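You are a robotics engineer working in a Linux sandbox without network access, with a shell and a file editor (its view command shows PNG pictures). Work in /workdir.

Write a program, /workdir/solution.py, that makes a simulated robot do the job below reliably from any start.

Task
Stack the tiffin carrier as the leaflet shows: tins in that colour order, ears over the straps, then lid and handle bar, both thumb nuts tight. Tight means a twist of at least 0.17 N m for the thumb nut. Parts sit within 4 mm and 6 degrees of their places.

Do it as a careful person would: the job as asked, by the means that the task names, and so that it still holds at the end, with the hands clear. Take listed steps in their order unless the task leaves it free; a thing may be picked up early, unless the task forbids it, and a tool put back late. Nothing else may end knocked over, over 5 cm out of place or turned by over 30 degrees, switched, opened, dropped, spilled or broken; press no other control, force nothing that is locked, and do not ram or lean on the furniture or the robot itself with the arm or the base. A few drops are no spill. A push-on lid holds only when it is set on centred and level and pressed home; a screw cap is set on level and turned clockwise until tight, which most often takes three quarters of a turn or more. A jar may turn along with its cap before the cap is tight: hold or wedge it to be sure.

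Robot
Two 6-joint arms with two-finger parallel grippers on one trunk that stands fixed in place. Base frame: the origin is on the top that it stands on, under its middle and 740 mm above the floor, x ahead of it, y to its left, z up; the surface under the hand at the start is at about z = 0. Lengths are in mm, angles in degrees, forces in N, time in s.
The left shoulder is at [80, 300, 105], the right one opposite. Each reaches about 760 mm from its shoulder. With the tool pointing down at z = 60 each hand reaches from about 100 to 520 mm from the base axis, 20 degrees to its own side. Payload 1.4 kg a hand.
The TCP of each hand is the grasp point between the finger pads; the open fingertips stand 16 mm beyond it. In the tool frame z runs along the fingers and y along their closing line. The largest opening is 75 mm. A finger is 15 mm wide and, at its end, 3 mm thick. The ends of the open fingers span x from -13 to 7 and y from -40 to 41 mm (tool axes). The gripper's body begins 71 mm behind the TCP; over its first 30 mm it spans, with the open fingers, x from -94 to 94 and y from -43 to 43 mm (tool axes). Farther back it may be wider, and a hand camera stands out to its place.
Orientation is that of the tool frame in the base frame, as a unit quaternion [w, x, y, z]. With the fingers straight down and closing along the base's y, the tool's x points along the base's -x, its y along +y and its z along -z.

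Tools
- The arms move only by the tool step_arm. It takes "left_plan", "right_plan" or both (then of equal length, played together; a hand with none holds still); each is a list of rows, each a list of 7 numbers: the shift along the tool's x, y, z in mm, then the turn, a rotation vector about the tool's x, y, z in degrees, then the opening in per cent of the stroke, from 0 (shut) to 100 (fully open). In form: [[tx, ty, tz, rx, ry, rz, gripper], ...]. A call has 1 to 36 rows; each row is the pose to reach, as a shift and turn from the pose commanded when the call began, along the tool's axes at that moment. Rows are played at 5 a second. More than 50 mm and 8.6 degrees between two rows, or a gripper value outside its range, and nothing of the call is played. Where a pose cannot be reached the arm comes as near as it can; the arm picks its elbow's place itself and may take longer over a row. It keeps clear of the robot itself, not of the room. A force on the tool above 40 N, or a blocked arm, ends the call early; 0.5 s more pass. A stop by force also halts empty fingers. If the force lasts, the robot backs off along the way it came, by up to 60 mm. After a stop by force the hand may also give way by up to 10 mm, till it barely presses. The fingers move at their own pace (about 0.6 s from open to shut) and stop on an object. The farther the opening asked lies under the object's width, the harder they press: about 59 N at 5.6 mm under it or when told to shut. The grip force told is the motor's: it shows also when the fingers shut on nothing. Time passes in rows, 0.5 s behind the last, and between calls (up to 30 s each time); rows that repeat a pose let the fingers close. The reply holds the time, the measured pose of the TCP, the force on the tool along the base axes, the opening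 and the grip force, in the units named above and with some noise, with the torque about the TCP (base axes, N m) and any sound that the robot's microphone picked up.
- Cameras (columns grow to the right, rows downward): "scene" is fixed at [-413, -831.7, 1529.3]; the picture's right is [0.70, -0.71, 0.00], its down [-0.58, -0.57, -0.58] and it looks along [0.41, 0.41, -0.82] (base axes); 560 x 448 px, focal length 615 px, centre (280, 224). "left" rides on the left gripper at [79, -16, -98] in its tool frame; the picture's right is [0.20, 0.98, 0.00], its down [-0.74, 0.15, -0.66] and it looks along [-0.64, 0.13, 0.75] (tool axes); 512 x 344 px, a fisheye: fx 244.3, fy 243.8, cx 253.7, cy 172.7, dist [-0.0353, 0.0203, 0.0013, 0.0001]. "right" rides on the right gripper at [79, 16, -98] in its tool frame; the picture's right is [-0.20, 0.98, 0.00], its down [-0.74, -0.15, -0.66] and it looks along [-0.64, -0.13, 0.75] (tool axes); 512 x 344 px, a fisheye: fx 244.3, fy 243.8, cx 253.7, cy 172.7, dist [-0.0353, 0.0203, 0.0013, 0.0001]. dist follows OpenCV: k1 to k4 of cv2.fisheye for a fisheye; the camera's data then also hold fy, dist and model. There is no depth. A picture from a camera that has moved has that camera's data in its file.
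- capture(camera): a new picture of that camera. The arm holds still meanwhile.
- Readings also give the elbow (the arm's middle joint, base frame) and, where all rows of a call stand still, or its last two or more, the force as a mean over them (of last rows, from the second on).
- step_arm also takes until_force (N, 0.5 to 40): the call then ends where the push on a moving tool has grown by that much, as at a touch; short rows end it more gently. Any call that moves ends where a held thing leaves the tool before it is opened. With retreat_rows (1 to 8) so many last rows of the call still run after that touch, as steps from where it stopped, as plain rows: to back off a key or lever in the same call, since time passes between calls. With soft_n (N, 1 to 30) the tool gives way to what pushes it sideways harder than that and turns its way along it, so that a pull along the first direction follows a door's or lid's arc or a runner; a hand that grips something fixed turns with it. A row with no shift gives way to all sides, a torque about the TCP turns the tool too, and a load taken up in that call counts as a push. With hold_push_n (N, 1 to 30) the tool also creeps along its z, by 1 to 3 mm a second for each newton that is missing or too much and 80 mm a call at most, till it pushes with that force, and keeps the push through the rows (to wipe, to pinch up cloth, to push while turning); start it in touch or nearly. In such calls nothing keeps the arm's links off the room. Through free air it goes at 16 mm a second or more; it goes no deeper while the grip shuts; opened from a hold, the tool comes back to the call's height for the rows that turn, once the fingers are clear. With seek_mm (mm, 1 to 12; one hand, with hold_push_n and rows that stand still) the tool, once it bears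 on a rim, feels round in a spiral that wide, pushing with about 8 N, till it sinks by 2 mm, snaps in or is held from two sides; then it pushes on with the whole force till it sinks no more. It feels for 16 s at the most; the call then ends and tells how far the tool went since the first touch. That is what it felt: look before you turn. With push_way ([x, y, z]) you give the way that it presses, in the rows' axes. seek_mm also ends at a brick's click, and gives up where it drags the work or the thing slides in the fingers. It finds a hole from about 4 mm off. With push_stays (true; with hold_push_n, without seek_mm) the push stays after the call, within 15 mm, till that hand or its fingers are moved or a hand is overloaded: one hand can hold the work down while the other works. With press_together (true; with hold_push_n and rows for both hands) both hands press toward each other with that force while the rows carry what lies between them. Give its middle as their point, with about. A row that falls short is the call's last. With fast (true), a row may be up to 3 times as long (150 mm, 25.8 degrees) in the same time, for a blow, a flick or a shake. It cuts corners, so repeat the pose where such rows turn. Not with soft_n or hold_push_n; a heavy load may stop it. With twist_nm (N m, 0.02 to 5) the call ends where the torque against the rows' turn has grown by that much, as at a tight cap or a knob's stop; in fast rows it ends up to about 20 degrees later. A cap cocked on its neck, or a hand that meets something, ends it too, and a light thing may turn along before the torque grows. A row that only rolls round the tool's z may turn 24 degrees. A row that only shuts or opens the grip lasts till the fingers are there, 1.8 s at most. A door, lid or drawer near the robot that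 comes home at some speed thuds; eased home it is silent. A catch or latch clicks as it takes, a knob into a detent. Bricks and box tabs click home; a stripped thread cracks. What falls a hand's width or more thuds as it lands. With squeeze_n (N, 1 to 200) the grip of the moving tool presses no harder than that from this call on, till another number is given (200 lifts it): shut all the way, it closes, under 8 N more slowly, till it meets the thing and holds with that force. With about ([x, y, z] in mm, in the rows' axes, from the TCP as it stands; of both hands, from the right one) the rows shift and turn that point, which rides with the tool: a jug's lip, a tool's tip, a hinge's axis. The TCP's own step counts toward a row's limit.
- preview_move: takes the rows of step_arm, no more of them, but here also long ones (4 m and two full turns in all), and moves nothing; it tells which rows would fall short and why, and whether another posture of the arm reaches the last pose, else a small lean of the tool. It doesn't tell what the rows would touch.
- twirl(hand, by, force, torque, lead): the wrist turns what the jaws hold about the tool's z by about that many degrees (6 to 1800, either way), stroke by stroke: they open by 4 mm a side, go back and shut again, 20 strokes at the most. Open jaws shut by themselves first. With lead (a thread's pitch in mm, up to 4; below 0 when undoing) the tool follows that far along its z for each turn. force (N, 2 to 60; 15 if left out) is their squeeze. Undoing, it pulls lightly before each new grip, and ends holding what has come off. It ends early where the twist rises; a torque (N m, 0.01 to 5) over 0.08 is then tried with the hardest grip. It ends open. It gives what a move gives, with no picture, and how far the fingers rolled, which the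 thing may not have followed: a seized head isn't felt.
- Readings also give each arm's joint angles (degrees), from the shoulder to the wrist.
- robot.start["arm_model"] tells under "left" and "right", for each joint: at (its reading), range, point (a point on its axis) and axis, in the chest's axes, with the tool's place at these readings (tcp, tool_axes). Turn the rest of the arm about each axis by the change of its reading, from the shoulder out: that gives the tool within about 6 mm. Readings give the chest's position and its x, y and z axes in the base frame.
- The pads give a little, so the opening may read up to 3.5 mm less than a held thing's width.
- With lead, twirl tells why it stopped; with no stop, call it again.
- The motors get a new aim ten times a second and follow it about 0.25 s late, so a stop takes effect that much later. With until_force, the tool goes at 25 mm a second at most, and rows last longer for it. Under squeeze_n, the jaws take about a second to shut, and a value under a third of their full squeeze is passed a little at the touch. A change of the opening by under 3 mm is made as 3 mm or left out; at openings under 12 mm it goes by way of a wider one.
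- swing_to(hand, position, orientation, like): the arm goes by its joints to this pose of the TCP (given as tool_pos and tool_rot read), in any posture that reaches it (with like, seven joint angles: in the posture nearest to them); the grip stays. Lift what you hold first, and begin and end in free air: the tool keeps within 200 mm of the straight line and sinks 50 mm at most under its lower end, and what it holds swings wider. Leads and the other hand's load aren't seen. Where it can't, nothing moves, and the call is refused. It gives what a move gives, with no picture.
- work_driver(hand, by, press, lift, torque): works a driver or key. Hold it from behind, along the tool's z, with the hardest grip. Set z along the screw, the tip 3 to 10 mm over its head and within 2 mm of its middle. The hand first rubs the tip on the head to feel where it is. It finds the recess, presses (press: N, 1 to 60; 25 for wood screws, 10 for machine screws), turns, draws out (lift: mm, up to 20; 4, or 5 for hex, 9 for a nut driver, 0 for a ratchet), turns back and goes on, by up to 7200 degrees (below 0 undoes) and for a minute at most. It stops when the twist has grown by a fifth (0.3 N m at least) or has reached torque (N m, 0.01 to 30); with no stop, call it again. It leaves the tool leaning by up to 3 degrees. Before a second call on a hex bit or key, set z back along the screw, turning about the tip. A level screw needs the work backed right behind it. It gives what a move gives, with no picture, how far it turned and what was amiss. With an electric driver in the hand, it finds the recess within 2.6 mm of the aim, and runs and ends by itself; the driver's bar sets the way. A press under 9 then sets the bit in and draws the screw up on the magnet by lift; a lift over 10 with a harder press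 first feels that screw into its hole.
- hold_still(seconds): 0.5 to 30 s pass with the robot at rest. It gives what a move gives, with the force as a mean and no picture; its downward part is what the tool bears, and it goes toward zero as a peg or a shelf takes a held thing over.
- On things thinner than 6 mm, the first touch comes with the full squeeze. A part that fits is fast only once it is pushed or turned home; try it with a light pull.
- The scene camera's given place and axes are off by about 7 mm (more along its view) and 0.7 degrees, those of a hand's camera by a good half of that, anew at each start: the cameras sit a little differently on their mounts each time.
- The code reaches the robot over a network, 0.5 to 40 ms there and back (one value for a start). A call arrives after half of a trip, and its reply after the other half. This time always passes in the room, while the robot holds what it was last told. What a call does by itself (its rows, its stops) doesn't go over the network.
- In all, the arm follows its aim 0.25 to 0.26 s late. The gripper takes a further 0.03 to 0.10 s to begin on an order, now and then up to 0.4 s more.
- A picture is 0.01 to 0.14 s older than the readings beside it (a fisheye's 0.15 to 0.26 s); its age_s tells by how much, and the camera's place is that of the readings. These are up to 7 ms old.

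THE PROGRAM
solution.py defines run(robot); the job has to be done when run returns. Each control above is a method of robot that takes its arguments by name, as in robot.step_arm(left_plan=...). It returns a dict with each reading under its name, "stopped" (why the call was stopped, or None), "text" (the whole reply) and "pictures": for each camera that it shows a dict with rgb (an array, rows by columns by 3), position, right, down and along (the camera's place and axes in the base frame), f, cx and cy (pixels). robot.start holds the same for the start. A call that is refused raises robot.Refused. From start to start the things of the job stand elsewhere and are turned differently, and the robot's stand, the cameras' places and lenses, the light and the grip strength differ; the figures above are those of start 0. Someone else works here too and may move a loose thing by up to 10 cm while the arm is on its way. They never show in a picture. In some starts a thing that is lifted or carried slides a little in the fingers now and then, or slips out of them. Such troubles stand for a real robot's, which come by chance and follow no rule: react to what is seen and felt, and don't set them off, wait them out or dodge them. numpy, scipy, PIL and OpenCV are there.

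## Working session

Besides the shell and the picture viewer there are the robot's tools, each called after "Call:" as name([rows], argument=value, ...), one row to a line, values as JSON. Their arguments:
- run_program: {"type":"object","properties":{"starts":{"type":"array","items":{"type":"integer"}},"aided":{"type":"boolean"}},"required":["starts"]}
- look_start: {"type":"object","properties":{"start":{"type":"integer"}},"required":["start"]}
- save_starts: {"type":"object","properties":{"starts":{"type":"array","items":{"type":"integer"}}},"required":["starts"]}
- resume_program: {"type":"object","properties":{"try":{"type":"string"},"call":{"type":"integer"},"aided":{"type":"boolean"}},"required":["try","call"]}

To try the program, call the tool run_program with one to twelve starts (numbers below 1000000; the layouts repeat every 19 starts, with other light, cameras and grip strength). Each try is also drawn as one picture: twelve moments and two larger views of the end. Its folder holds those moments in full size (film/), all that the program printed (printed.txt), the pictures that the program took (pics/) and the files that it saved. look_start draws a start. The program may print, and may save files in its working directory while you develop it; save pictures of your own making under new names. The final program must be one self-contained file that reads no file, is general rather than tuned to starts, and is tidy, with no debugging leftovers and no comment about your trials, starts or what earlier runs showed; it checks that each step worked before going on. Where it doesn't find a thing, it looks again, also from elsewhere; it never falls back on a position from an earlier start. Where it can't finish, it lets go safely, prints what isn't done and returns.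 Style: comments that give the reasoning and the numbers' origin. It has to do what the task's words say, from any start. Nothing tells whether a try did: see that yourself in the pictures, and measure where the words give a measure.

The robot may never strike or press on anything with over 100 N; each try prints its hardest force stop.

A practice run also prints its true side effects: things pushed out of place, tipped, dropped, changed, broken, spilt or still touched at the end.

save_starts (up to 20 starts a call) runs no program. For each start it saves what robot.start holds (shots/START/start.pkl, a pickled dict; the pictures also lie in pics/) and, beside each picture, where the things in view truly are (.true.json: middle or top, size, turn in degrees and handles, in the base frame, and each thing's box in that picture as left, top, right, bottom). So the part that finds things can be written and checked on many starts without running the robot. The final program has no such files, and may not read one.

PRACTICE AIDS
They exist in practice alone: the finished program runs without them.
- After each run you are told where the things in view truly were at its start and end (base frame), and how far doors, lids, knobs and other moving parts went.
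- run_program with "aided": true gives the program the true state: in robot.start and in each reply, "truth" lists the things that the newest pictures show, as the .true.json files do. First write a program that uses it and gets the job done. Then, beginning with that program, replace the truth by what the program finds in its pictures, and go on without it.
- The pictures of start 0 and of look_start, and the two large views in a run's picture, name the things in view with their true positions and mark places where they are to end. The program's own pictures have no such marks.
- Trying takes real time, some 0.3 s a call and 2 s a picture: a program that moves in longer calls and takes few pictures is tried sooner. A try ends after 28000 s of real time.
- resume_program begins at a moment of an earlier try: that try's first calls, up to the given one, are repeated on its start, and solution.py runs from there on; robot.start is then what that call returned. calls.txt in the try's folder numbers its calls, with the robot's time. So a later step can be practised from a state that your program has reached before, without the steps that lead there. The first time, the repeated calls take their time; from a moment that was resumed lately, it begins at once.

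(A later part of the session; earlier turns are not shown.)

```bash
cd /workdir; cat src/d_find.py src/e_arm.py
```

```text
# ---------------------------------------------------------------- finding parts in a picture

class Sighting:
    """A part's pose as fitted to one picture's edges.

    T: the pose; weight: how firmly the edges fix a nudge of it (inverse covariance); pull: the nudge that they
    would still make but for the expectation; count: edge samples in view; share: how many of them were found.
    """

    def __init__(self, view, shape, T, spread, blockers, reaches=(6, 4, 3, 2, 2), expected=None, held=False):
        expected = T if expected is None else expected
        stiffness = np.linalg.inv(spread)
        self.T, self.count, self.share, self.merit = T, 0, 0.0, 0.0
        for reach in reaches:
            rows, uv, normal = in_view(view, shape, self.T, blockers)
            if len(rows) < 10:
                return
            # A held part is known to be there, but any colour may be behind it.
            kinds = [(rows[:, 9:].astype(int), 1)] + held * [(ANY, 0.6)]
            offset, strength = view.trace(kinds, uv, normal, reach)
            slopes = view.slopes(rows, self.T, normal)
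            sure = rows[:, 9] != ANY
            back, step = gap(self.T, expected), np.zeros(6)
            # The band in which edges count narrows from pass to pass, so that strangers drop out.
            for band in np.linspace(reach / 2, max(reach / 5, 0.5), 5):
                # 0.35 px is the scatter of a clear edge about the fitted outline.
                trust = strength * np.where(sure, 1, 0.4) / (1 + ((offset - slopes @ step) / band) ** 2) ** 2 / 0.35 ** 2
                self.weight = slopes.T @ (slopes * trust[:, None])
                step = np.linalg.solve(self.weight + stiffness, slopes.T @ (trust * offset) + stiffness @ back)
            self.T = self.T @ nudge(step)
        left = offset - slopes @ step
        self.pull = np.linalg.solve(self.weight + 1e-4 * np.eye(6), slopes.T @ (trust * left))
        self.rows, self.found = rows, (np.abs(left) < 0.9) & (strength > 0.2)
        groups = [self.found[group] for group in shape.groups(rows)]
        self.count = sum(map(len, groups))
        # Two samples are allowed each group, so that one of which little shows doesn't decide.
        self.share = min((group.sum() + 2) / (len(group) + 2) for group in groups)
        self.merit = (strength * np.exp(-(left / 0.7) ** 2) * np.where(sure, 1, 0.4)).sum() / np.where(sure, 1, 0.4).sum()

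    def turn(self, degrees):
        """Restate it for the part turned about its own axis by an angle that doesn't change its look."""
        self.T = self.T @ upright(0 * UP, degrees)
        back = carry(upright(0 * UP, -degrees))
        self.weight, self.pull = back @ self.weight @ back.T, back @ self.pull
        self.rows[:, :3] = self.rows[:, :3] @ back[:3, :3].T


def in_view(view, shape, T, blockers):
    """The edge samples of a part at T that the picture should show, with their pixels and normals."""
    eye = apply(inv(T), view.T[:3, 3])
    rows = shape.edges(eye)
    uv, normal = view.lay(rows, T)
    keep = view.shows(uv)
    if keep.any():
        points = apply(T, rows[:, :3])
        for solid in shape.solids:
            keep &= ~solid.hides(eye, rows[:, :3], -0.3)
        for solid in blockers:
            keep &= ~solid.hides(view.T[:3, 3], points, 0.4)
    return rows[keep], uv[keep], normal[keep]


def best_of(view, rows, poses, width, count=1):
    """The poses at which the picture has most of these edges."""
    score = view.rate(rows, *view.lay(rows, poses), width).sum(-1)
    return poses[np.argsort(-score)[:count]]


def fit_near(view, shape, T, doubt, blockers, held=False):
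    """The best fit of a part that is at T but for this doubt (a covariance); None if too little of it shows."""
    rows, _, normal = in_view(view, shape, T, blockers)
    telling = rows[np.any(shape.groups(rows), axis=0)]
    if len(telling) < 18:
        return None
    slopes = view.slopes(rows, T, normal)
    blur = np.sqrt(((slopes @ doubt) * slopes).sum(1).max())
    loose = 4 * doubt + spread_of(1, 0.5, 0.3, 1)
    best = Sighting(view, shape, T, loose, blockers, (8, 6, 4, 3, 2, 2) if blur > 2 else (4, 3, 2, 2), T, held)
    if best.share < 0.85 and blur > 1:
        tries = T @ nudge(CHANCE.multivariate_normal(np.zeros(6), 2 * doubt, 2000, check_valid="ignore"))
        for guess in best_of(view, telling[::1 + len(telling) // 100], tries, 1.8, 4):
            other = Sighting(view, shape, guess, loose, blockers, (4, 3, 2, 2), T, held)
            best = max(best, other, key=lambda sighting: sighting.merit * min(sighting.count, len(telling)))
    return best if best.count >= 18 else None


def outline_peaks(view, shape, level, middle, span, count):
    """Scores and places of the best matches of a part's outline, as it lies level with its underside at `level`.

    The picture is redrawn as seen from above, where the outline has the same size everywhere.
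    """
    pitch, rows = 1.25, shape.outline
    steps = np.arange(-span - 80, span + 80, pitch)
    spots = np.stack([*np.meshgrid(middle[0] + steps, middle[1] + steps), np.zeros((len(steps),) * 2)], -1)
    spots[..., 2] = level + rows[0, 2]
    uv = view.project(spots).astype(np.float32)
    top = traits(cv2.remap(view.rgb, uv, None, cv2.INTER_LINEAR)).astype(np.float32)
    shown = view.shows(uv)
    slopes = {}
    for kind in set(rows[:, 9].astype(int)):
        smooth = cv2.GaussianBlur(top[..., kind], (0, 0), 0.7)
        dx, dy = (cv2.Sobel(smooth, cv2.CV_32F, *order, scale=1 / 8) for order in ((1, 0), (0, 1)))
        # Any edge that is clearly above the grain (0.012 a pixel) counts alike; only its direction matters.
        scale = shown / (np.hypot(dx, dy) + np.float32(0.012))
        slopes[kind] = dx * scale, dy * scale

    @lru_cache(maxsize=None)
    def answer(kind, angle):
        way = flat(angle).astype(np.float32)
        agree = np.maximum(-(slopes[kind][0] * way[0] + slopes[kind][1] * way[1]), 0) ** 3
        return np.pad(cv2.dilate(agree, np.ones((5, 5), np.uint8))[::2, ::2], 40)

    size, peaks = (len(steps) + 1) // 2, []
    for yaw in np.arange(0, 180, 4.0) if shape is BAR else [0.0]:
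        score = np.zeros((size, size), np.float32)
        for row in rows:
            column, line_ = np.round(spin(2, yaw)[:2] @ row[:3] / pitch / 2).astype(int) + 40
            angle = round((heading(row[6:9]) + yaw) / 22.5) % 16 * 22.5
            score += answer(int(row[9]), angle)[line_:line_ + size, column:column + size]
        score = cv2.blur(score, (2, 2)) / len(rows)
        for at in np.argwhere((score > 0.15) & (score == cv2.dilate(score, np.ones((9, 9), np.uint8)))):
            peaks.append((float(score[tuple(at)]), upright([*spots[tuple(2 * at)][:2] - pitch, level], yaw)))
    return distinct(peaks, count)


def distinct(peaks, count):
    """The best few of scored poses that lie at different places."""
    kept = []
    for score, T in sorted(peaks, key=lambda peak: -peak[0]):
        if len(kept) < count and all(apart(T[:3, 3], other[:3, 3]) > 20 for _, other in kept):
            kept.append((score, T))
    return kept


def spread_of(level, height, lean, turn):
    """Covariance of a nudge from its standard deviations: across, upward (mm), in tilt and in turn (degrees)."""
    return np.diag(np.array([level, level, height, lean, lean, turn], float) ** 2)


def work_out(view, shape, T, blockers):
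    """The sighting that a match of the outline at T leads to, with the part's turn or tilt settled."""
    if shape is NUT:
        return work_out_nut(view, T[:3, 3], blockers)
    if shape not in (TIN, FRAME):
        return Sighting(view, shape, T, spread_of(20, 20, 4, 10), blockers, (10, 8, 6, 4, 3, 2, 2))
    # The round outline first, then the turn at which ears or straps show best. The frame stands on the table.
    height, lean = (20, 4) if shape is TIN else (3, 0.4)
    T = Sighting(view, shape, T, spread_of(20, height, lean, 0.1), blockers, (8, 5, 3)).T
    turns = [T @ upright(0 * UP, yaw) for yaw in np.arange(0, 180, 2.0)]
    rated = [view.rate(*in_view(view, shape, turn, ()), 1.5) for turn in turns]
    best = np.argsort([-(score - 0.3).sum() for score in rated])[:3]
    seen = [Sighting(view, shape, turns[i], spread_of(20, height, lean, 10), blockers, (4, 3, 2, 2)) for i in best]
    if shape is FRAME:
        seen += filter(None, [fit_near(view, shape, turns[best[0]], spread_of(1, 2, 0.4, 2), blockers)])
    return max(seen, key=lambda sighting: sighting.merit)


def brass_peaks(view):
    """Where patches of brass of a nut's size are. Wood has under 0.3 of that trait, brass about 0.55."""
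    _, _, stats, middles = cv2.connectedComponentsWithStats((traits(view.rgb)[..., BRASS] > 0.41) * view.free)
    points = view.on_level(middles, 14.0)
    area = stats[:, cv2.CC_STAT_AREA] * (np.linalg.norm(points - view.T[:3, 3], axis=1) / view.focal[0]) ** 2
    # A nut shows 290 square mm from the side and 560 at most.
    return [(1.0, upright(point)) for point in points[(area > 200) & (area < 800)]]


def work_out_nut(view, middle, blockers):
    """A nut may lie any way up: its shadow for each way is laid over the patch, and the best ones are fitted."""
    eye, index = view.T[:3, 3], np.arange(160)
    span = 17 * view.focal[0] / np.linalg.norm(middle - eye)
    uv = view.project(middle) + np.mgrid[-1:1:25j, -1:1:25j].reshape(2, -1).T * span
    behind = view.on_level(uv, -30.0)
    brass = np.clip((traits(view.colours(uv))[:, BRASS] - 0.39) / 0.1, -1, 1)
    # Axes spread evenly over the sphere, by the golden angle.
    axes = spin(2, 137.5 * index) @ spin(1, np.degrees(np.arccos(1 - 2 * index / index[-1])))
    poses = pose(axes, middle - axes @ NUT.MIDDLE)
    cover = [brass[np.any([solid.moved(T).hides(eye, behind, 0) for solid in NUT.solids], axis=0)].sum() for T in poses]
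    guesses = []
    for T in poses[np.argsort(cover)[:-50:-1]]:
        if all(T[:3, 2] @ other[:3, 2] < 0.88 for other in guesses):
            guesses.append(T)
    seen = [Sighting(view, NUT, T, spread_of(3, 3, 20, 0.1), blockers, (4, 3, 2, 2)) for T in guesses[:10]]
    # From the side, a flipped nut looks much the same, but one upside down is unlikely.
    return max(seen, key=lambda sighting: sighting.merit * sighting.share - 0.08 * (tilt(sighting.T) > 105))


def leaflet_peaks(view):
    """The likeliest places of the leaflet, which stands at the back of the table and faces the robot."""
    x, y, yaw = np.mgrid[420:640:10, -400:400:10, -24:25:6].reshape(3, -1)
    poses = upright(np.c_[x, y, 0 * x], yaw)
    poses = poses[view.shows(view.project((poses @ LEAFLET.SHEET @ [*LEAFLET.LID_AT, 0, 1])[:, :3]))]
    return [(1.0, T) for T in best_of(view, LEAFLET.outline[::2], poses, 5, 3)] if len(poses) else []


# ---------------------------------------------------------------- arms

OPEN = 75.0


class Setback(Exception):
    """A step did not work out; the message says how."""


class Halted(Setback):
    """A move ended early."""


class Body:
    """Something whose pose T, in the frame of its parent (None: the table's), is being estimated."""

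    def __init__(self, parent, T):
        self.parent, self.T, self.at = parent, T, None

    def place(self):
        return self.T if self.parent is None else self.parent.place() @ self.T

    def middle(self):
        return self.place()[:3, 3]

    def twists(self):
        """How each of its unknowns moves it: shifts of the table's origin over turns, one column each."""
        return carry(self.place())

    def correct(self, step):
        self.T = self.T @ nudge(step)


def carry(T):
    """The matrix that restates a small nudge of T as a shift and turn in the frame that T is given in."""
    R = T[:3, :3]
    return np.block([[R, np.radians(np.cross(T[:3, 3], R.T).T)], [np.zeros((3, 3)), R]])


@lru_cache(maxsize=None)
def hand_balls(opening, camera_side):
    """The fingers, the gripper's body, the wrist and the camera on its stalk, in the tool frame."""
    z, back, thick = np.array(FINGER[::-1], float).T
    balls = []
    for at in (14.8, 10, 4, -4, -14, -26, -38, -52):
        radius, rear = np.interp(at, z, thick) / 2, np.interp(at, z, back)
        across = np.linspace(rear + radius, FINGER_FRONT - radius, 4 if at > 0 else 5)
        balls.append(beads([[x, s * (opening / 2 + radius), at] for x in across for s in BOTH], radius))
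    return np.vstack(balls + [beads([[x, y, -82] for x in (-76, -44, -11) for y in (-28, 0, 28)], 22),
                              beads([[-44, 0, -120], [-44, 0, -155]], 31),
                              beads([[x, camera_side * 16, -108] for x in range(15, 75, 12)], 7),
                              beads([[88, camera_side * 16, -108]], 19)])


class Arm(Body):
    """One arm: its motors, and what is known of how its true pose differs from the readings.

    Its unknowns are each joint's offset, its bend under weight, and its play at present. Its parent is its
    stand, and its camera a body on it. All three are worked out from what the camera sees.
    """
    # Standard deviations: the offsets (degrees) follow from the 2 to 6 degrees that the tool may be off, the
    # bend (degrees per N m) and the play (degrees) are those of light geared joints.
    OFFSET = np.array([0.6, 0.6, 0.6, 3.0, 2.0, 4.0])
    BEND = np.array([0.0, 0.04, 0.07, 0.3, 0.5, 0.5])
    PLAY = np.array([0.11, 0.04, 0.05, 0.07, 0.09, 0.07])
    STIFFNESS = np.array([1.4, 1.4, 1.4, 0.17, 0.17, 0.17])  # N m for each degree that a joint is behind its aim

    def __init__(self, robot, hand):
        self.robot, self.hand, self.chain = robot, hand, Chain(robot.start, hand)
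        super().__init__(Body(None, pose(None, self.chain.base)), None)
        self.offset, self.bend, self.play = np.zeros(6), self.BEND.copy(), np.zeros(6)
        self.sent, self.in_step = read_pose(robot.start, hand), False
        self.q = self.chain.solve(self.sent)
        self.travelled, self.opening, self.width = np.zeros(6), OPEN, OPEN
        self.friction, self.sag = np.zeros(6), np.zeros(6)
        self.held, self.reply = None, robot.start
        self.reserved = []  # if any, the postures that the other arm has to leave free instead of the present one
        self.lens = View(robot.start["pictures"][hand])
        self.camera = Body(self, inv(self.sent) @ self.lens.T)
        # The gripper is a neutral dark grey, so its colour in the picture is the camera's cast.
        whole = self.lens.free.copy()
        self.lens.mask_gripper(self.camera.T, OPEN)
        greys = self.lens.rgb[cv2.erode(whole - self.lens.free, np.ones((31, 31), np.uint8)) > 0] + 1
        self.gain = 1 / np.median(greys / greys.mean(1, keepdims=True), axis=0)

    # ---- where it truly is

    def bent(self, q):
        return q + self.offset + self.play + self.bend * self.chain.burden(q)

    def stand(self):
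        return self.parent.T @ pose(None, -self.chain.base)

    def place(self, q=None):
        return self.stand() @ self.chain.forward(self.bent(self.q if q is None else q))

    def posture(self, T):
        """The motors' angles at which the tool truly is at T (one pose or many)."""
        q = self.chain.solve(inv(self.stand()) @ T)
        return 2 * q - self.bent(q - self.offset) - self.offset

    def twists(self):
        _, points, axes = self.chain.frames(self.bent(self.q))
        turns = carry(self.stand()) @ np.c_[np.radians(np.cross(points, axes)), axes].T
        return np.hstack([turns, turns * self.chain.burden(self.q), turns])

    def correct(self, step):
        self.offset, self.bend, self.play = np.array([self.offset, self.bend, self.play]) + step.reshape(3, 6)

    def balls(self, q, opening):
        """Centres and radii of balls that fill the hand and, in the last LINK_BALLS, the links."""
        T, points, axes = self.chain.frames(self.bent(q))
        foot, shoulder, elbow, pitch, wrist, _ = np.moveaxis(points, -2, 0)
        links = [wrist + 55 * axes[..., 4, :], wrist, *np.linspace(pitch, elbow, 6),
                 *np.linspace(elbow, shoulder, 6)[1:], foot + 30 * UP]
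        hand = hand_balls(round(opening), int(np.sign(self.camera.T[1, 3])))
        centres = np.concatenate([apply(T, hand[:, :3]), np.stack(links, -2)], -2)
        return apply(self.stand(), centres), np.r_[hand[:, 3], 36, 40, [45] * 11, 65]

    LINK_BALLS = 14

    # ---- talking to the robot

    def note(self, reply):
        self.reply, self.width = reply, reply[self.hand + "_gripper_width"]
        q = self.chain.solve(read_pose(reply, self.hand))
        self.travelled += np.abs(q - self.q)
        self.q = q

    def picture(self):
        # A fisheye's picture is up to 0.26 s old, and the arm is 0.26 s late.
        self.note(self.robot.hold_still(seconds=0.5))
        view = View(self.robot.capture(camera=self.hand)["pictures"][self.hand], self.gain)
        view.mask_gripper(self.camera.T, self.width)
        return view

    def regain_step(self):
        """Rows count from the pose last commanded, which isn't told after a stop: command one anew."""
        self.sent = self.chain.forward(self.q + self.sag)
        x, y, z, w = Rotation.from_matrix(self.sent[:3, :3]).as_quat()
        try:
            self.note(self.robot.swing_to(hand=self.hand, position=self.sent[:3, 3].tolist(),
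                                          orientation=[w, x, y, z], like=self.feels("joint angles").tolist()))
            self.in_step = not self.reply["stopped"]
        except self.robot.Refused:
            self.sent = self.chain.forward(self.q)

    def send(self, aims, opening=None, **options):
        """Play motor angles as rows, splitting any step that is too long for one. True if all were played."""
        if not self.in_step:
            self.regain_step()
        self.opening = self.opening if opening is None else opening
        last, rows = self.chain.solve(self.sent), []
        for aim in aims:
            step = gap(*self.chain.forward(np.array([last, aim])))
            pieces = 1 + int(max(np.linalg.norm(step[:3]) / 47, np.linalg.norm(step[3:]) / 8.2))
            rows += list(np.linspace(last, aim, pieces + 1)[1:])
            last = aim
        for poses in np.array_split(self.chain.forward(np.array(rows)), 1 + (len(rows) - 1) // 36):
            plan = np.c_[gap(self.sent, poses), np.full(len(poses), 100 * self.opening / OPEN)].round(5)
            self.note(self.robot.step_arm(**{self.hand + "_plan": plan.tolist()}, **options))
            self.sent = poses[-1]
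            if self.reply["stopped"] or any("out of reach" in key for key in self.reply):
                self.sent, self.in_step = read_pose(self.reply, self.hand), False
                return False
        return True

    def grip(self, opening, **options):
        self.opening = opening
        self.note(self.robot.step_arm(**{self.hand + "_plan": [[0] * 6 + [100 * opening / OPEN]] * 2}, **options))

    def grips(self, shape):
        """Whether the fingers stand as far apart as on such a part. The pads give by up to 3.5 mm."""
        return max(shape.width - 4.5, 1) < self.width < shape.width + 6

    # ---- moving against friction

    def band(self, q):
        """How far (degrees) each joint stays behind its aim: friction, which grows with the load on it."""
        usual = np.array([0.3, 0.28, 0.58, 0.58, 0.5, 0.45]) + [0, 0.065, 0, 0, 0, 0] * np.abs(self.chain.burden(q))
        return usual + self.friction

    def lead(self, postures, ways, rate, **options):
        """Aim each joint ahead by its friction, and by its sag under the load; learn both from the miss, at this rate."""
        if not self.send(postures + self.sag + self.band(postures) * ways, **options):
            raise Halted("the %s arm stopped (%s)" % (self.hand, self.reply["stopped"] or "out of reach"))
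        short = rate * np.clip(postures[-1] - self.q, -0.8, 0.8)
        self.friction = np.clip(self.friction + short * ways[-1], -0.2, 0.5)
        self.sag = np.clip(self.sag + short * bool(self.held), -1.2, 1.2)

    def follow(self, postures, free=True, **options):
        """Go through these postures. Unless it is in free air, a miss says nothing of the arm."""
        way, ways = np.zeros(6), []
        for step in np.diff(postures, axis=0, prepend=[self.q]):
            way = np.clip(way + step / 0.15, -1, 1)
            ways.append(way)
        self.lead(postures, np.array(ways), 0.1 * free, **options)

    def line(self, goal, stride=8.0, start=None):
        """Postures that take the tool straight to a pose, so many mm a row."""
        start = self.place() if start is None else start
        step = gap(start, goal)
        count = 1 + int(max(np.linalg.norm(step[:3]) / stride, np.linalg.norm(step[3:]) / 4))
        postures = self.posture(start @ nudge(np.linspace(0, step, count + 1)[1:]))
        if self.chain.margin(postures).min() < 1:
            raise Setback("a straight move lies beyond the arm's reach")
        return postures

    def glide(self, goal, stride=8.0, **options):
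        self.follow(self.line(goal, stride), **options)

    def settle(self, goal, tolerance):
        """Every call lands about 1 mm off, anew each time: call again until the readings say it is there."""
        for calls in range(12):
            miss = gap(self.place(), goal)
            if np.linalg.norm(miss[:3]) < tolerance and np.linalg.norm(miss[3:]) < 1.0:
                break
            self.glide(goal, free=False)
        say("settle", calls, miss)  # dev

    # ---- finer than a call lands
    #
    # A joint that is aimed at where it stands stays there, as friction swallows the scatter of the call. So a held
    # part is first edged into place above its goal, and then lowered by the shoulder alone.

    def landing(self, goal, points):
        """Where the shoulder alone would bring these points of the held part, against the part being at goal.

        Returns the shoulder's angle to go; the misses that would be left, in goal's axes: of the points (mm), then of
        the part's tilt (degrees); and how each joint's degree changes them.
        """
        parts = inv(goal) @ self.place(self.q + 0.1 * np.vstack([np.zeros(6), np.eye(6)])) @ self.held.T
        off = np.concatenate([apply(parts, points) - points, np.degrees(parts[:, None, :3, 2] - UP)], axis=1)
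        off[1:] = (off[1:] - off[0]) / 0.1
        shoulder = -off[:, :-1, 2].mean(1) / off[2, :-1, 2].mean()
        off = off + shoulder[:, None, None] * off[2]
        return shoulder[0], off[0], off[1:]

    def per_degree(self):
        """How far (mm) a degree of the shoulder lowers the hand."""
        return -self.chain.jacobian(self.q)[2, 1]

    def above(self, T, height):
        """The pose from which the shoulder alone lowers the tool to T."""
        return self.place(self.posture(T) - np.eye(6)[1] * height / self.per_degree())

    def aim(self, goal, points, slack, hover):
        """Edge the held part, hovering so high, to where it would land within slack. Returns how far off it began."""
        scale = np.vstack([np.tile([*slack, 1.5], (len(points), 1)), [2.5] * 3])
        errors = []
        for _ in range(25):
            shoulder, miss, slopes = self.landing(goal, points)
            height = shoulder * self.per_degree()
            errors.append(np.linalg.norm(miss / scale, axis=1).max())
            if errors[-1] < 1 and abs(height - hover) < 3:
                break
            # The wrist's joints are the ones to use: their steps are the finest at the tool.
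            A = (slopes / scale).reshape(6, -1)
            step = -np.linalg.solve(A @ A.T + 0.8 * np.diag([30, 1e3, 10, 1, 1, 1]), A @ (miss / scale).ravel())
            step[1] = (height - hover) / self.per_degree() * (abs(height - hover) > 2)
            self.lead((self.q + step)[None], np.clip(step / 0.1, -1, 1)[None], 0.25)
        say("aim", np.round(errors, 1).tolist(), "h %.1f" % height)  # dev
        return errors[0] if len(errors) > 1 else 0.0

    def dip(self, depth):
        """Lower the hand by the shoulder alone, or raise it."""
        shoulder = np.eye(6)[1:2]
        self.lead(self.q + depth / self.per_degree() * shoulder * [[0.4], [0.75], [1]], np.sign(depth) * shoulder, 0)

    def rise(self, height):
        """Straight up; but by the shoulder alone where the tool can't keep its turn up there."""
        goal = raised(self.place(), height)
        if min(self.chain.margin(self.q), self.chain.margin(self.posture(goal))) > 2:
            self.glide(goal, free=False)
        else:
            self.dip(-height)

    def press(self, force):
        """Push on what the fingertips touch with this force (N), by aiming each soft joint beyond where it stands."""
        step = np.degrees(self.chain.jacobian(self.q)[:3]).T @ force / 1000 / self.STIFFNESS
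        # Across the fingers the wrist gives 11 mm for each newton, and the hand would go that far if it slid off.
        step *= min(1, 65 / np.linalg.norm(self.chain.jacobian(self.q)[:3] @ step))
        self.follow(self.q + np.linspace(0, step, 7)[1:], free=False)

    def feels(self, reading):
        return np.array(self.reply[self.hand + "_" + reading])
```

```bash
cd /workdir; cat src/f_world.py src/g_plan.py
```

```text
# ---------------------------------------------------------------- what is where

NUDGED = spread_of(0.7, 0.05, 0.05, 0.5)  # how far a touch may shift the frame, which stands loose


class Part(Body):
    """A part of the job. It lies on the table, is held (parent: an arm) or is stacked (parent: the frame)."""

    def __init__(self, name, shape):
        super().__init__(None, None)
        self.name, self.shape = name, shape
        self.last_seen = np.array([340.0, 0.0, 0.0])  # where a search begins: at first, the middle of the table
        self.tints = {}  # colours seen so far, by swatch
        self.credit = 0  # rises with each sighting and falls with each miss; below zero its place is forgotten

    def place(self):
        if self.T is None:
            raise Setback("the %s isn't where it was" % self.name)
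        return super().place()

    def whereabouts(self):
        return self.last_seen if self.T is None else self.middle()

    def hue(self, swatch=0):
        """Its colour's direction away from grey, which paper and enamel share under any light."""
        colour = np.median(self.tints.get(swatch, [0 * UP]), axis=0)
        return unit(colour - colour.mean())


class World:
    """One Kalman filter over the poses of all parts and the errors of both arms and cameras.

    The readings are degrees off, but the same parts seen from several postures show by how much.
    """

    def __init__(self, robot):
        self.arms = [Arm(robot, "right"), Arm(robot, "left")]
        self.frame, self.lid, self.bar = Part("frame", FRAME), Part("lid", LID), Part("handle bar", BAR)
        self.tins = [Part("tin", TIN) for _ in range(3)]
        self.nuts = [Part("thumb nut", NUT) for _ in range(2)]
        self.leaflet = Part("leaflet", LEAFLET)
        self.parts = [*self.tins, self.lid, self.frame, self.leaflet, self.bar, *self.nuts]
        self.settling, self.view, self.seen = True, None, {}
        self.failed = []  # dev
        doubts = {part: np.zeros(6) for part in self.parts}
        for arm in self.arms:
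            doubts[arm.parent] = [6, 6, 6, 1, 1, 0.5]
            doubts[arm] = np.r_[Arm.OFFSET, 0.7 * Arm.BEND, Arm.PLAY]
            doubts[arm.camera] = [2.5, 2.5, 6, 0.3, 0.3, 0.3]
        self.bodies, first = list(doubts), 0
        for body, doubt in doubts.items():
            body.at, first = slice(first, first + len(doubt)), first + len(doubt)
        self.spread = np.diag(np.concatenate(list(doubts.values())) ** 2)

    def known(self):
        return [part for part in self.parts if part.T is not None]

    def solids(self, without=()):
        return [solid.moved(part.place()) for part in self.known() if part not in without for solid in part.shape.solids]

    def stack(self):
        return [part for part in self.parts if self.frame in (part, part.parent)]

    def shows_stack(self, seen):
        """A nut doesn't count, as the carrier may have swung about it."""
        return any(part in seen and part.shape is not NUT for part in self.stack())

    # ---- the filter

    def forget(self, part):
        part.last_seen, part.parent, part.T = part.whereabouts(), None, None
        self.spread[part.at], self.spread[:, part.at] = 0, 0

    def assume(self, part, T, spread, parent=None):
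        """Start anew on a part: it lies about at T."""
        self.forget(part)
        part.parent, part.T, part.credit = parent, T, 0
        self.loosen(part, spread)

    def hand_over(self, part, parent, spread):
        """From now on the part moves with this parent; spread is how far the change of hold may shift it."""
        change = np.eye(len(self.spread))
        change[part.at] = self.relation(parent, part)
        self.spread = change @ self.spread @ change.T
        part.parent, part.T = parent, part.place() if parent is None else inv(parent.place()) @ part.place()
        self.loosen(part, spread)
        for arm in self.arms:
            arm.held = next((part for part in self.parts if part.parent is arm), None)

    def loosen(self, part, spread):
        self.spread[part.at, part.at] += spread

    def shake(self, arm):
        """The joints' play is new after a move: the base joint's after half a degree, the others' later."""
        kept = np.exp(-arm.travelled / [0.5, 10, 10, 10, 3, 3] - 0.1)
        at = np.arange(arm.at.stop - 6, arm.at.stop)
        self.spread[at] *= kept[:, None]
        self.spread[:, at] *= kept
        self.spread[at, at] += (1 - kept ** 2) * Arm.PLAY ** 2
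        arm.play, arm.travelled = arm.play * kept, np.zeros(6)

    def relation(self, body, part):
        """How each unknown nudges the part as seen from the body."""
        slopes = np.zeros((6, len(self.spread)))
        for link, sign in ((part, 1), (body, -1)):
            while link is not None:
                slopes[:, link.at] += sign * link.twists()
                link = link.parent
        return carry(inv(part.place())) @ slopes

    def doubt(self, body, part):
        slopes = self.relation(body, part)
        return slopes @ self.spread @ slopes.T

    def fuse(self, arm, view, part, sighting):
        """Take a sighting into account. False, and nothing changes, if it is too far from what was expected."""
        seen = inv(view.T) @ sighting.T
        # Blur and shading shift neighbouring samples alike, so an outline is worth about 15 independent ones.
        weight = sighting.weight * min(1, 15 / sighting.found.sum())
        total, doubt = np.zeros(len(self.spread)), self.doubt(arm.camera, part)
        # A big correction is only as good as its straight-line estimate: to about a twentieth.
        floor = spread_of(0.08, 0.08, 0.05, 0.05) + 0.002 * doubt
        if part.shape is NUT:
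            # A third of a pixel in its size is 2 % of its range; and in the hand, each look repeats that error.
            vague = apply(inv(seen), 0 * UP) * (0.3 if part is arm.held else 0.02)
            floor[:3, :3] += np.outer(vague, vague)
        for turn in range(3):
            slopes = self.relation(arm.camera, part)
            miss = gap(part.place(), arm.camera.place() @ seen) + sighting.pull + slopes @ total
            trust = np.linalg.solve(np.eye(6) + weight @ (slopes @ self.spread @ slopes.T + floor), weight)
            # Chance passes 35 with six unknowns about once in 200000 times.
            if turn == 0: sighting.surprise = miss @ trust @ miss  # dev
            if turn == 0 and miss @ trust @ miss > 35:
                return False
            gain = self.spread @ slopes.T @ trust
            step, total = gain @ miss - total, gain @ miss
            for body in self.bodies:
                if step[body.at].any():
                    body.correct(step[body.at])
        self.spread -= gain @ slopes @ self.spread
        self.spread = (self.spread + self.spread.T) / 2
        view.T = arm.camera.place()
        return True

    # ---- looking

    def rough(self, arm):
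        """Whether a joint's offset is still unknown to a degree or more."""
        return self.spread[arm.at, arm.at].diagonal().max() > 1

    def look(self, arm):
        """Take a picture and bring everything in it up to date. Returns the sightings by part."""
        view, seen, missed = arm.picture(), {}, []
        self.shake(arm)
        view.T = arm.camera.place()
        # The dark rims and the green lid are found from far off their expected place, and so help with the rest.
        for part in sorted(self.known(), key=lambda p: (not p.shape.bold, np.linalg.norm(p.middle() - view.T[:3, 3]))):
            if np.linalg.norm(part.middle() - view.T[:3, 3]) > part.shape.sight or (self.rough(arm) and not part.shape.bold):
                continue
            held = part is arm.held
            sighting = fit_near(view, part.shape, part.place(), self.doubt(arm.camera, part), self.solids([part]), held)
            if sighting and not (sighting.share > part.shape.enough - 0.1 * held and self.accept(arm, view, part, sighting, seen)):
                if part.parent is None and sighting.count >= part.shape.plenty:
                    missed.append(part)
                self.failed.append((part, sighting))  # dev
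        for shape in (TIN, LID, FRAME, LEAFLET, BAR, NUT):
            wanted = [part for part in self.parts if part.shape is shape and (part.T is None or part in missed)]
            if wanted and (shape.bold or not self.rough(arm)):
                self.search(arm, view, wanted, seen)
        for part in set(missed) - set(seen):
            part.credit -= 1
            if part.credit < 0 and not any(other.parent is part for other in self.parts):
                self.forget(part)
        self.view, self.seen = view, seen
        return seen

    def accept(self, arm, view, part, sighting, seen):
        """Fuse a sighting; where it doesn't suit the part's last place, the part has moved, or the frame with it."""
        way, before = np.linalg.norm(gap(part.place(), sighting.T)[:3]), self.spread.copy()
        mover = self.frame if part.parent is self.frame else part
        if mover is arm.held or mover.shape is NUT:
            moved = spread_of(2 + way, 2 + way, 5 + way, 3)
        else:
            moved = spread_of(2 + way, *((0, 0) if mover.shape.grounded else (way / 5, way / 10)), 2 + way)
        for loose in (0, 1):
            self.loosen(mover, loose * moved)
            self.loosen(part, loose * spread_of(0.5, 0.5, 0.3, 0.3))
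            if self.fuse(arm, view, part, sighting):
                seen[part] = sighting
                sighting.moved = loose  # dev
                part.credit = min(part.credit + 1, 3)
                self.sample_colours(view, part)
                return True
        self.spread = before
        return False

    def sample_colours(self, view, part):
        T, eye = part.place(), view.T[:3, 3]
        for index, points in enumerate(part.shape.swatches(apply(inv(T), eye))):
            for solid in self.solids([part]):
                points = points[~solid.hides(eye, apply(T, points), 3)]
            for colour in view.patch(T, points):
                part.tints.setdefault(index, []).append(colour)

    def search(self, arm, view, wanted, seen):
        """Search the whole picture for parts of one shape that are unknown or not where they were."""
        shape, eye = wanted[0].shape, view.T[:3, 3]
        middle = eye + 170 * unit(view.T[:3, 2] * [1, 1, 0])
        if shape is LEAFLET:
            peaks = leaflet_peaks(view)
        elif shape is NUT:
            peaks = brass_peaks(view)
        else:
            # Until the arm's errors are known, the table may seem to lie 25 mm higher or lower.
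            levels = (-20, 5, 30) if self.rough(arm) else (0,) if shape.grounded else (BOARD,)
            peaks = distinct([peak for level in levels for peak in outline_peaks(view, shape, level, middle, 260, 8)], 8)
        for score, T in peaks:
            others = [part for part in self.known() if part not in wanted]
            blockers = self.solids(wanted)
            if score < 0.25 or np.linalg.norm(T[:3, 3] - eye) > shape.sight:
                continue
            if any(part.shape is shape and apart(part.middle(), T[:3, 3]) < shape.room for part in others):
                continue
            sighting = work_out(view, shape, T, blockers)
            if sighting.count < shape.plenty or sighting.share < shape.enough + 0.1 or not shape.likely(view, sighting):
                continue
            part = min(wanted, key=lambda p: min(apart(p.whereabouts(), sighting.T[:3, 3]), 130 + (p.T is not None)))
            if part.T is not None and apart(part.middle(), sighting.T[:3, 3]) > 130:
                continue
            self.adopt(arm, view, part, sighting, seen)
            wanted = [other for other in wanted if other is not part]
            if not wanted:
                return

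    def adopt(self, arm, view, part, sighting, seen):
        """Take a sighting from a search as this part."""
        if part.T is not None and part.shape is not NUT:
            # It may be where it was, and the camera elsewhere than thought. Of its like turns, take the nearest.
            turn = heading((inv(sighting.T) @ part.place())[:3, 0])
            sighting.turn(turn if part.shape.round else 180.0 * round(turn / 180))
            if self.accept(arm, view, part, sighting, seen):
                return
        (x, y, _), yaw = sighting.T[:3, 3], heading(sighting.T[:3, 0])
        if part.shape.grounded:
            self.assume(part, upright([x, y, 0], yaw), spread_of(60, 0.5, 0.1, 20))
        elif self.settling and part.shape.bold:
            # That the first parts seen stand level on their boards is what tells which way is up.
            self.assume(part, upright([x, y, BOARD], yaw), spread_of(60, 3, 0.1, 20))
        else:
            self.assume(part, sighting.T, spread_of(8, 8, 20, 0.1 if part.shape.round else 20))
        part.tints = {}
        self.accept(arm, view, part, sighting, seen)

    def search_stack(self):
        """Search the last picture for the loaded frame: its top part tells where it is, the rest how it is turned."""
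        view, frame, stack = self.view, self.frame, self.stack()
        top = max(stack, key=lambda part: (part.shape.bold, part.middle()[2]))

        def match(T):
            frame.T = T
            return sum((view.rate(*in_view(view, part.shape, part.place(), self.solids([part])), 2.0) - 0.3).sum()
                       for part in stack)

        for _, T in outline_peaks(view, top.shape, top.middle()[2], top.middle(), 130, 3):
            sighting = Sighting(view, top.shape, T, spread_of(10, 2, 1, 0.1), (), (8, 5, 3, 2))
            if sighting.share > 0.5 and top.shape.likely(view, sighting):
                moved = shifted(frame.T, (sighting.T[:3, 3] - top.middle()) * [1, 1, 0])
                frame.T = max(moved @ upright(0 * UP, np.arange(-90, 90, 2.0)), key=match)
                return self.loosen(frame, spread_of(4, 0.5, 0.1, 6))


# ---------------------------------------------------------------- planning

# The camera mast between the arms, which leans back, and the wall right behind the leaflet's stand.
FIXTURES = [drum(55, 0, 200), drum(70, 200, 600, -70), Solid([1670, 0, 0], [1000] * 3)]
# All that the two tall things may take up, as long as they haven't been seen.
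UNSEEN = {"frame": block(130, 900, 900, 0, 180),
          "leaflet": block(0, LEAFLET.HIGH, 900, -100, 0).moved(upright([465, 0, 0]) @ LEAFLET.SHEET)}


class Planner:
    """Finds postures and ways for the arms that keep clear of everything known."""

    def __init__(self, world):
        self.world, self.free_left = world, 490.0

    def side_wall(self):
        """The table stands in a corner. Its left wall is half a metre off at least, and a hand's length past any part."""
        lying = [part.middle()[1] + 170 for part in self.world.known() if part.parent is None]
        self.free_left = max([self.free_left, *lying])
        return Solid([0, self.free_left + 1000, 0], [1000] * 3)

    def other(self, arm):
        return next(other for other in self.world.arms if other is not arm)

    def room(self, arm, q, opening=None, without=(), floor=BOARD):
        """The least distance (mm) from the arm and what it holds to anything else, for each of the postures q."""
        centres, radii = arm.balls(q, arm.width if opening is None else opening)
        hand, links = slice(None, -Arm.LINK_BALLS), slice(-6, None)
        own = np.linalg.norm(centres[:, hand, None] - centres[:, None, links], axis=-1)
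        least = (own - radii[hand, None] - radii[links]).min((1, 2)) + 10
        centres, radii = centres[:, :-3], radii[:-3]
        if arm.held and arm.held not in without:
            load = arm.held.shape.balls
            centres = np.concatenate([centres, apply(arm.place(q) @ arm.held.T, load[:, :3])], 1)
            radii = np.r_[radii, load[:, 3]]
        # The fingertips have to come nearer to the table than anything else.
        free = centres[..., 2] - floor + 12 * (radii < 3)
        unseen = [UNSEEN[part.name] for part in self.world.parts if part.T is None and part.name in UNSEEN]
        for solid in self.world.solids([arm.held, *without]) + FIXTURES + unseen + [self.side_wall()]:
            free = np.minimum(free, solid.distance(centres))
        other = self.other(arm)
        middles, sizes = other.balls(np.array(other.reserved or [other.q]), other.width)
        for size in set(np.ceil(sizes / 6) * 6):
            balls = KDTree(middles[:, np.ceil(sizes / 6) * 6 == size].reshape(-1, 3))
            free = np.minimum(free, balls.query(centres, distance_upper_bound=size + 100)[0] - size - 12)
        return np.minimum(least, (free - radii).min(1))

    def route(self, arm, goal, opening):
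        """Postures, one a row, of a curve to the goal that rises as far as it has to."""
        ends = np.array([arm.q, goal])
        rises = [np.linalg.pinv(arm.chain.jacobian(q)[:3]) @ UP for q in ends]
        s = np.linspace(0, 1, 41)[:, None]
        # Cloth and other things that aren't part of the job lie up to 60 mm high.
        at_ends = self.room(arm, ends, opening, floor=55)
        for attempt, height in enumerate([0, 40, 90, 160, 250, 350] + list(CHANCE.uniform(30, 400, 60))):
            pulls = ends + height * np.array(rises) * (CHANCE.uniform(0.2, 1.2, (2, 1)) if attempt > 5 else 1)
            via = pulls.mean(0) + (CHANCE.normal(0, 30, 6) if attempt > 5 else 0)
            corners = (ends[0], pulls[0], via, pulls[1], ends[1])
            path = sum(k * s ** i * (1 - s) ** (4 - i) * q for i, (k, q) in enumerate(zip((1, 4, 6, 4, 1), corners)))
            if arm.chain.margin(path).min() < min(2, arm.chain.margin(ends).min() - 0.01):
                continue
            poses = arm.chain.forward(path)
            steps = gap(poses[:-1], poses[1:])
            shift, turn = np.linalg.norm(steps[:, :3], axis=1), np.linalg.norm(steps[:, 3:], axis=1)
            gone = np.r_[0, np.cumsum(shift)]
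            needed = np.minimum(np.minimum(at_ends[0] + 0.15 * gone, at_ends[1] + 0.15 * (gone[-1] - gone)), 22) - 2
            if (self.room(arm, path, opening, floor=55) >= needed).all():
                # Rows of 40 mm or 7.5 degrees, shorter at both ends so that nothing is jerked.
                effort = np.r_[0, np.cumsum(np.maximum(shift / 40, turn / 7.5))]
                rows = np.arange(int(effort[-1]) + 3)
                pace = np.cumsum(np.minimum(0.35 + 0.4 * np.minimum(rows, rows[::-1]), 1))
                return np.array([np.interp(pace / pace[-1] * effort[-1], effort, joint) for joint in path.T]).T
        return None

    def travel(self, arm, goal, opening=None):
        """Move through free air to a posture."""
        path = self.route(arm, goal, max(arm.width, opening or 0))
        if path is None:
            raise Setback("there is no clear way for the %s arm" % arm.hand)
        arm.follow(path, opening=opening)

    def park(self, arm):
        """High up and turned outward, where the other arm has the table to itself."""
        outward = 15 if arm.hand == "left" else -40
        goal = arm.posture(pose(tool_axes(outward, 45), arm.chain.base + 270 * flat(outward) + 300 * UP))
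        if np.abs(goal - arm.q).max() > 10:
            self.travel(arm, goal)

    def vantages(self, arm, points, near, far, steepness=35.0, without=()):
        """Postures, with open fingers, from which the camera sees all these points; the nearest ones first."""
        count, points = 12000, np.atleast_2d(points)
        axes = tool_axes(*CHANCE.uniform([-180, -35, -35], [180, 60, 35], (count, 3)).T)
        # The line of sight in the camera's frame: within 25 degrees of the middle, on the side away from the hand.
        rays = unit(np.c_[CHANCE.uniform([-0.45, -0.45], [0.45, 0.1], (count, 2)), np.ones(count)])
        ahead = apply(arm.camera.T, rays * CHANCE.uniform(near, far, (count, 1)))
        tools = pose(axes, points.mean(0) - (axes @ ahead[..., None])[..., 0])
        q, cameras = arm.posture(tools), tools @ arm.camera.T
        good = (arm.chain.margin(q) > 4) & (np.abs(q[:, 4]) < 60) & (np.abs(q[:, 0]) < 100)
        good &= unit(cameras[:, :3, 3] - points.mean(0))[:, 2] > np.sin(np.radians(steepness))
        good &= arm.lens.shows(arm.lens.pixels(apply(inv(cameras), points))).all(1)
        good[np.flatnonzero(good)[500:]] = False
        good[good] = self.room(arm, q[good], OPEN, floor=40) > 22
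        solids = self.world.solids(without)
        for i in sorted(np.flatnonzero(good), key=lambda i: np.abs(q[i] - arm.q).max()):
            eye = cameras[i, :3, 3]
            if not any(solid.hides(eye, points, 0).any() for solid in solids):
                yield q[i], eye

    def view(self, arm, points, near, far, earlier=(), **options):
        """Go to where the camera sees these points, well apart from the earlier viewpoints, and look."""
        middle = np.atleast_2d(points).mean(0)
        for least in (40, 20, 0):
            for q, eye in self.vantages(arm, points, near, far, **options):
                fresh = all(unit(eye - middle) @ unit(old - middle) < np.cos(np.radians(least)) for old in earlier)
                if fresh and self.route(arm, q, OPEN) is not None:
                    self.travel(arm, q, OPEN)
                    return self.world.look(arm)
        return {}

    def best(self, arm, stations, cost, opening, without):
        """The index of the best of many plans, or None. Each station holds one tool pose for each plan."""
        q = arm.posture(np.array(stations))
        margin = arm.chain.margin(q).min(0)
        # Near a joint's limit nothing is left to correct with, and with the wrist far over the joints line up.
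        merit = np.minimum(margin, 12) - cost - np.nan_to_num(np.abs(q[..., 4]).max(0) / 25) ** 2
        able = np.flatnonzero(margin > 4)
        able = able[np.argsort(-merit[able])]
        for batch in np.array_split(able, 1 + len(able) // 250) if len(able) else ():
            room = np.min([self.room(arm, station[batch], opening, without) for station in q], axis=0)
            if room.max() > 3:
                chosen = np.argmax(np.where(room > 3, merit[batch] + 1.5 * np.minimum(room, 12), -np.inf))
                say("best", arm.hand[0], len(able), "room %.1f margin %.1f cost %.1f" % (room[chosen], margin[batch[chosen]], cost[batch[chosen]]), q[-1, batch[chosen]].round())  # dev
                return batch[chosen]
        return None
```

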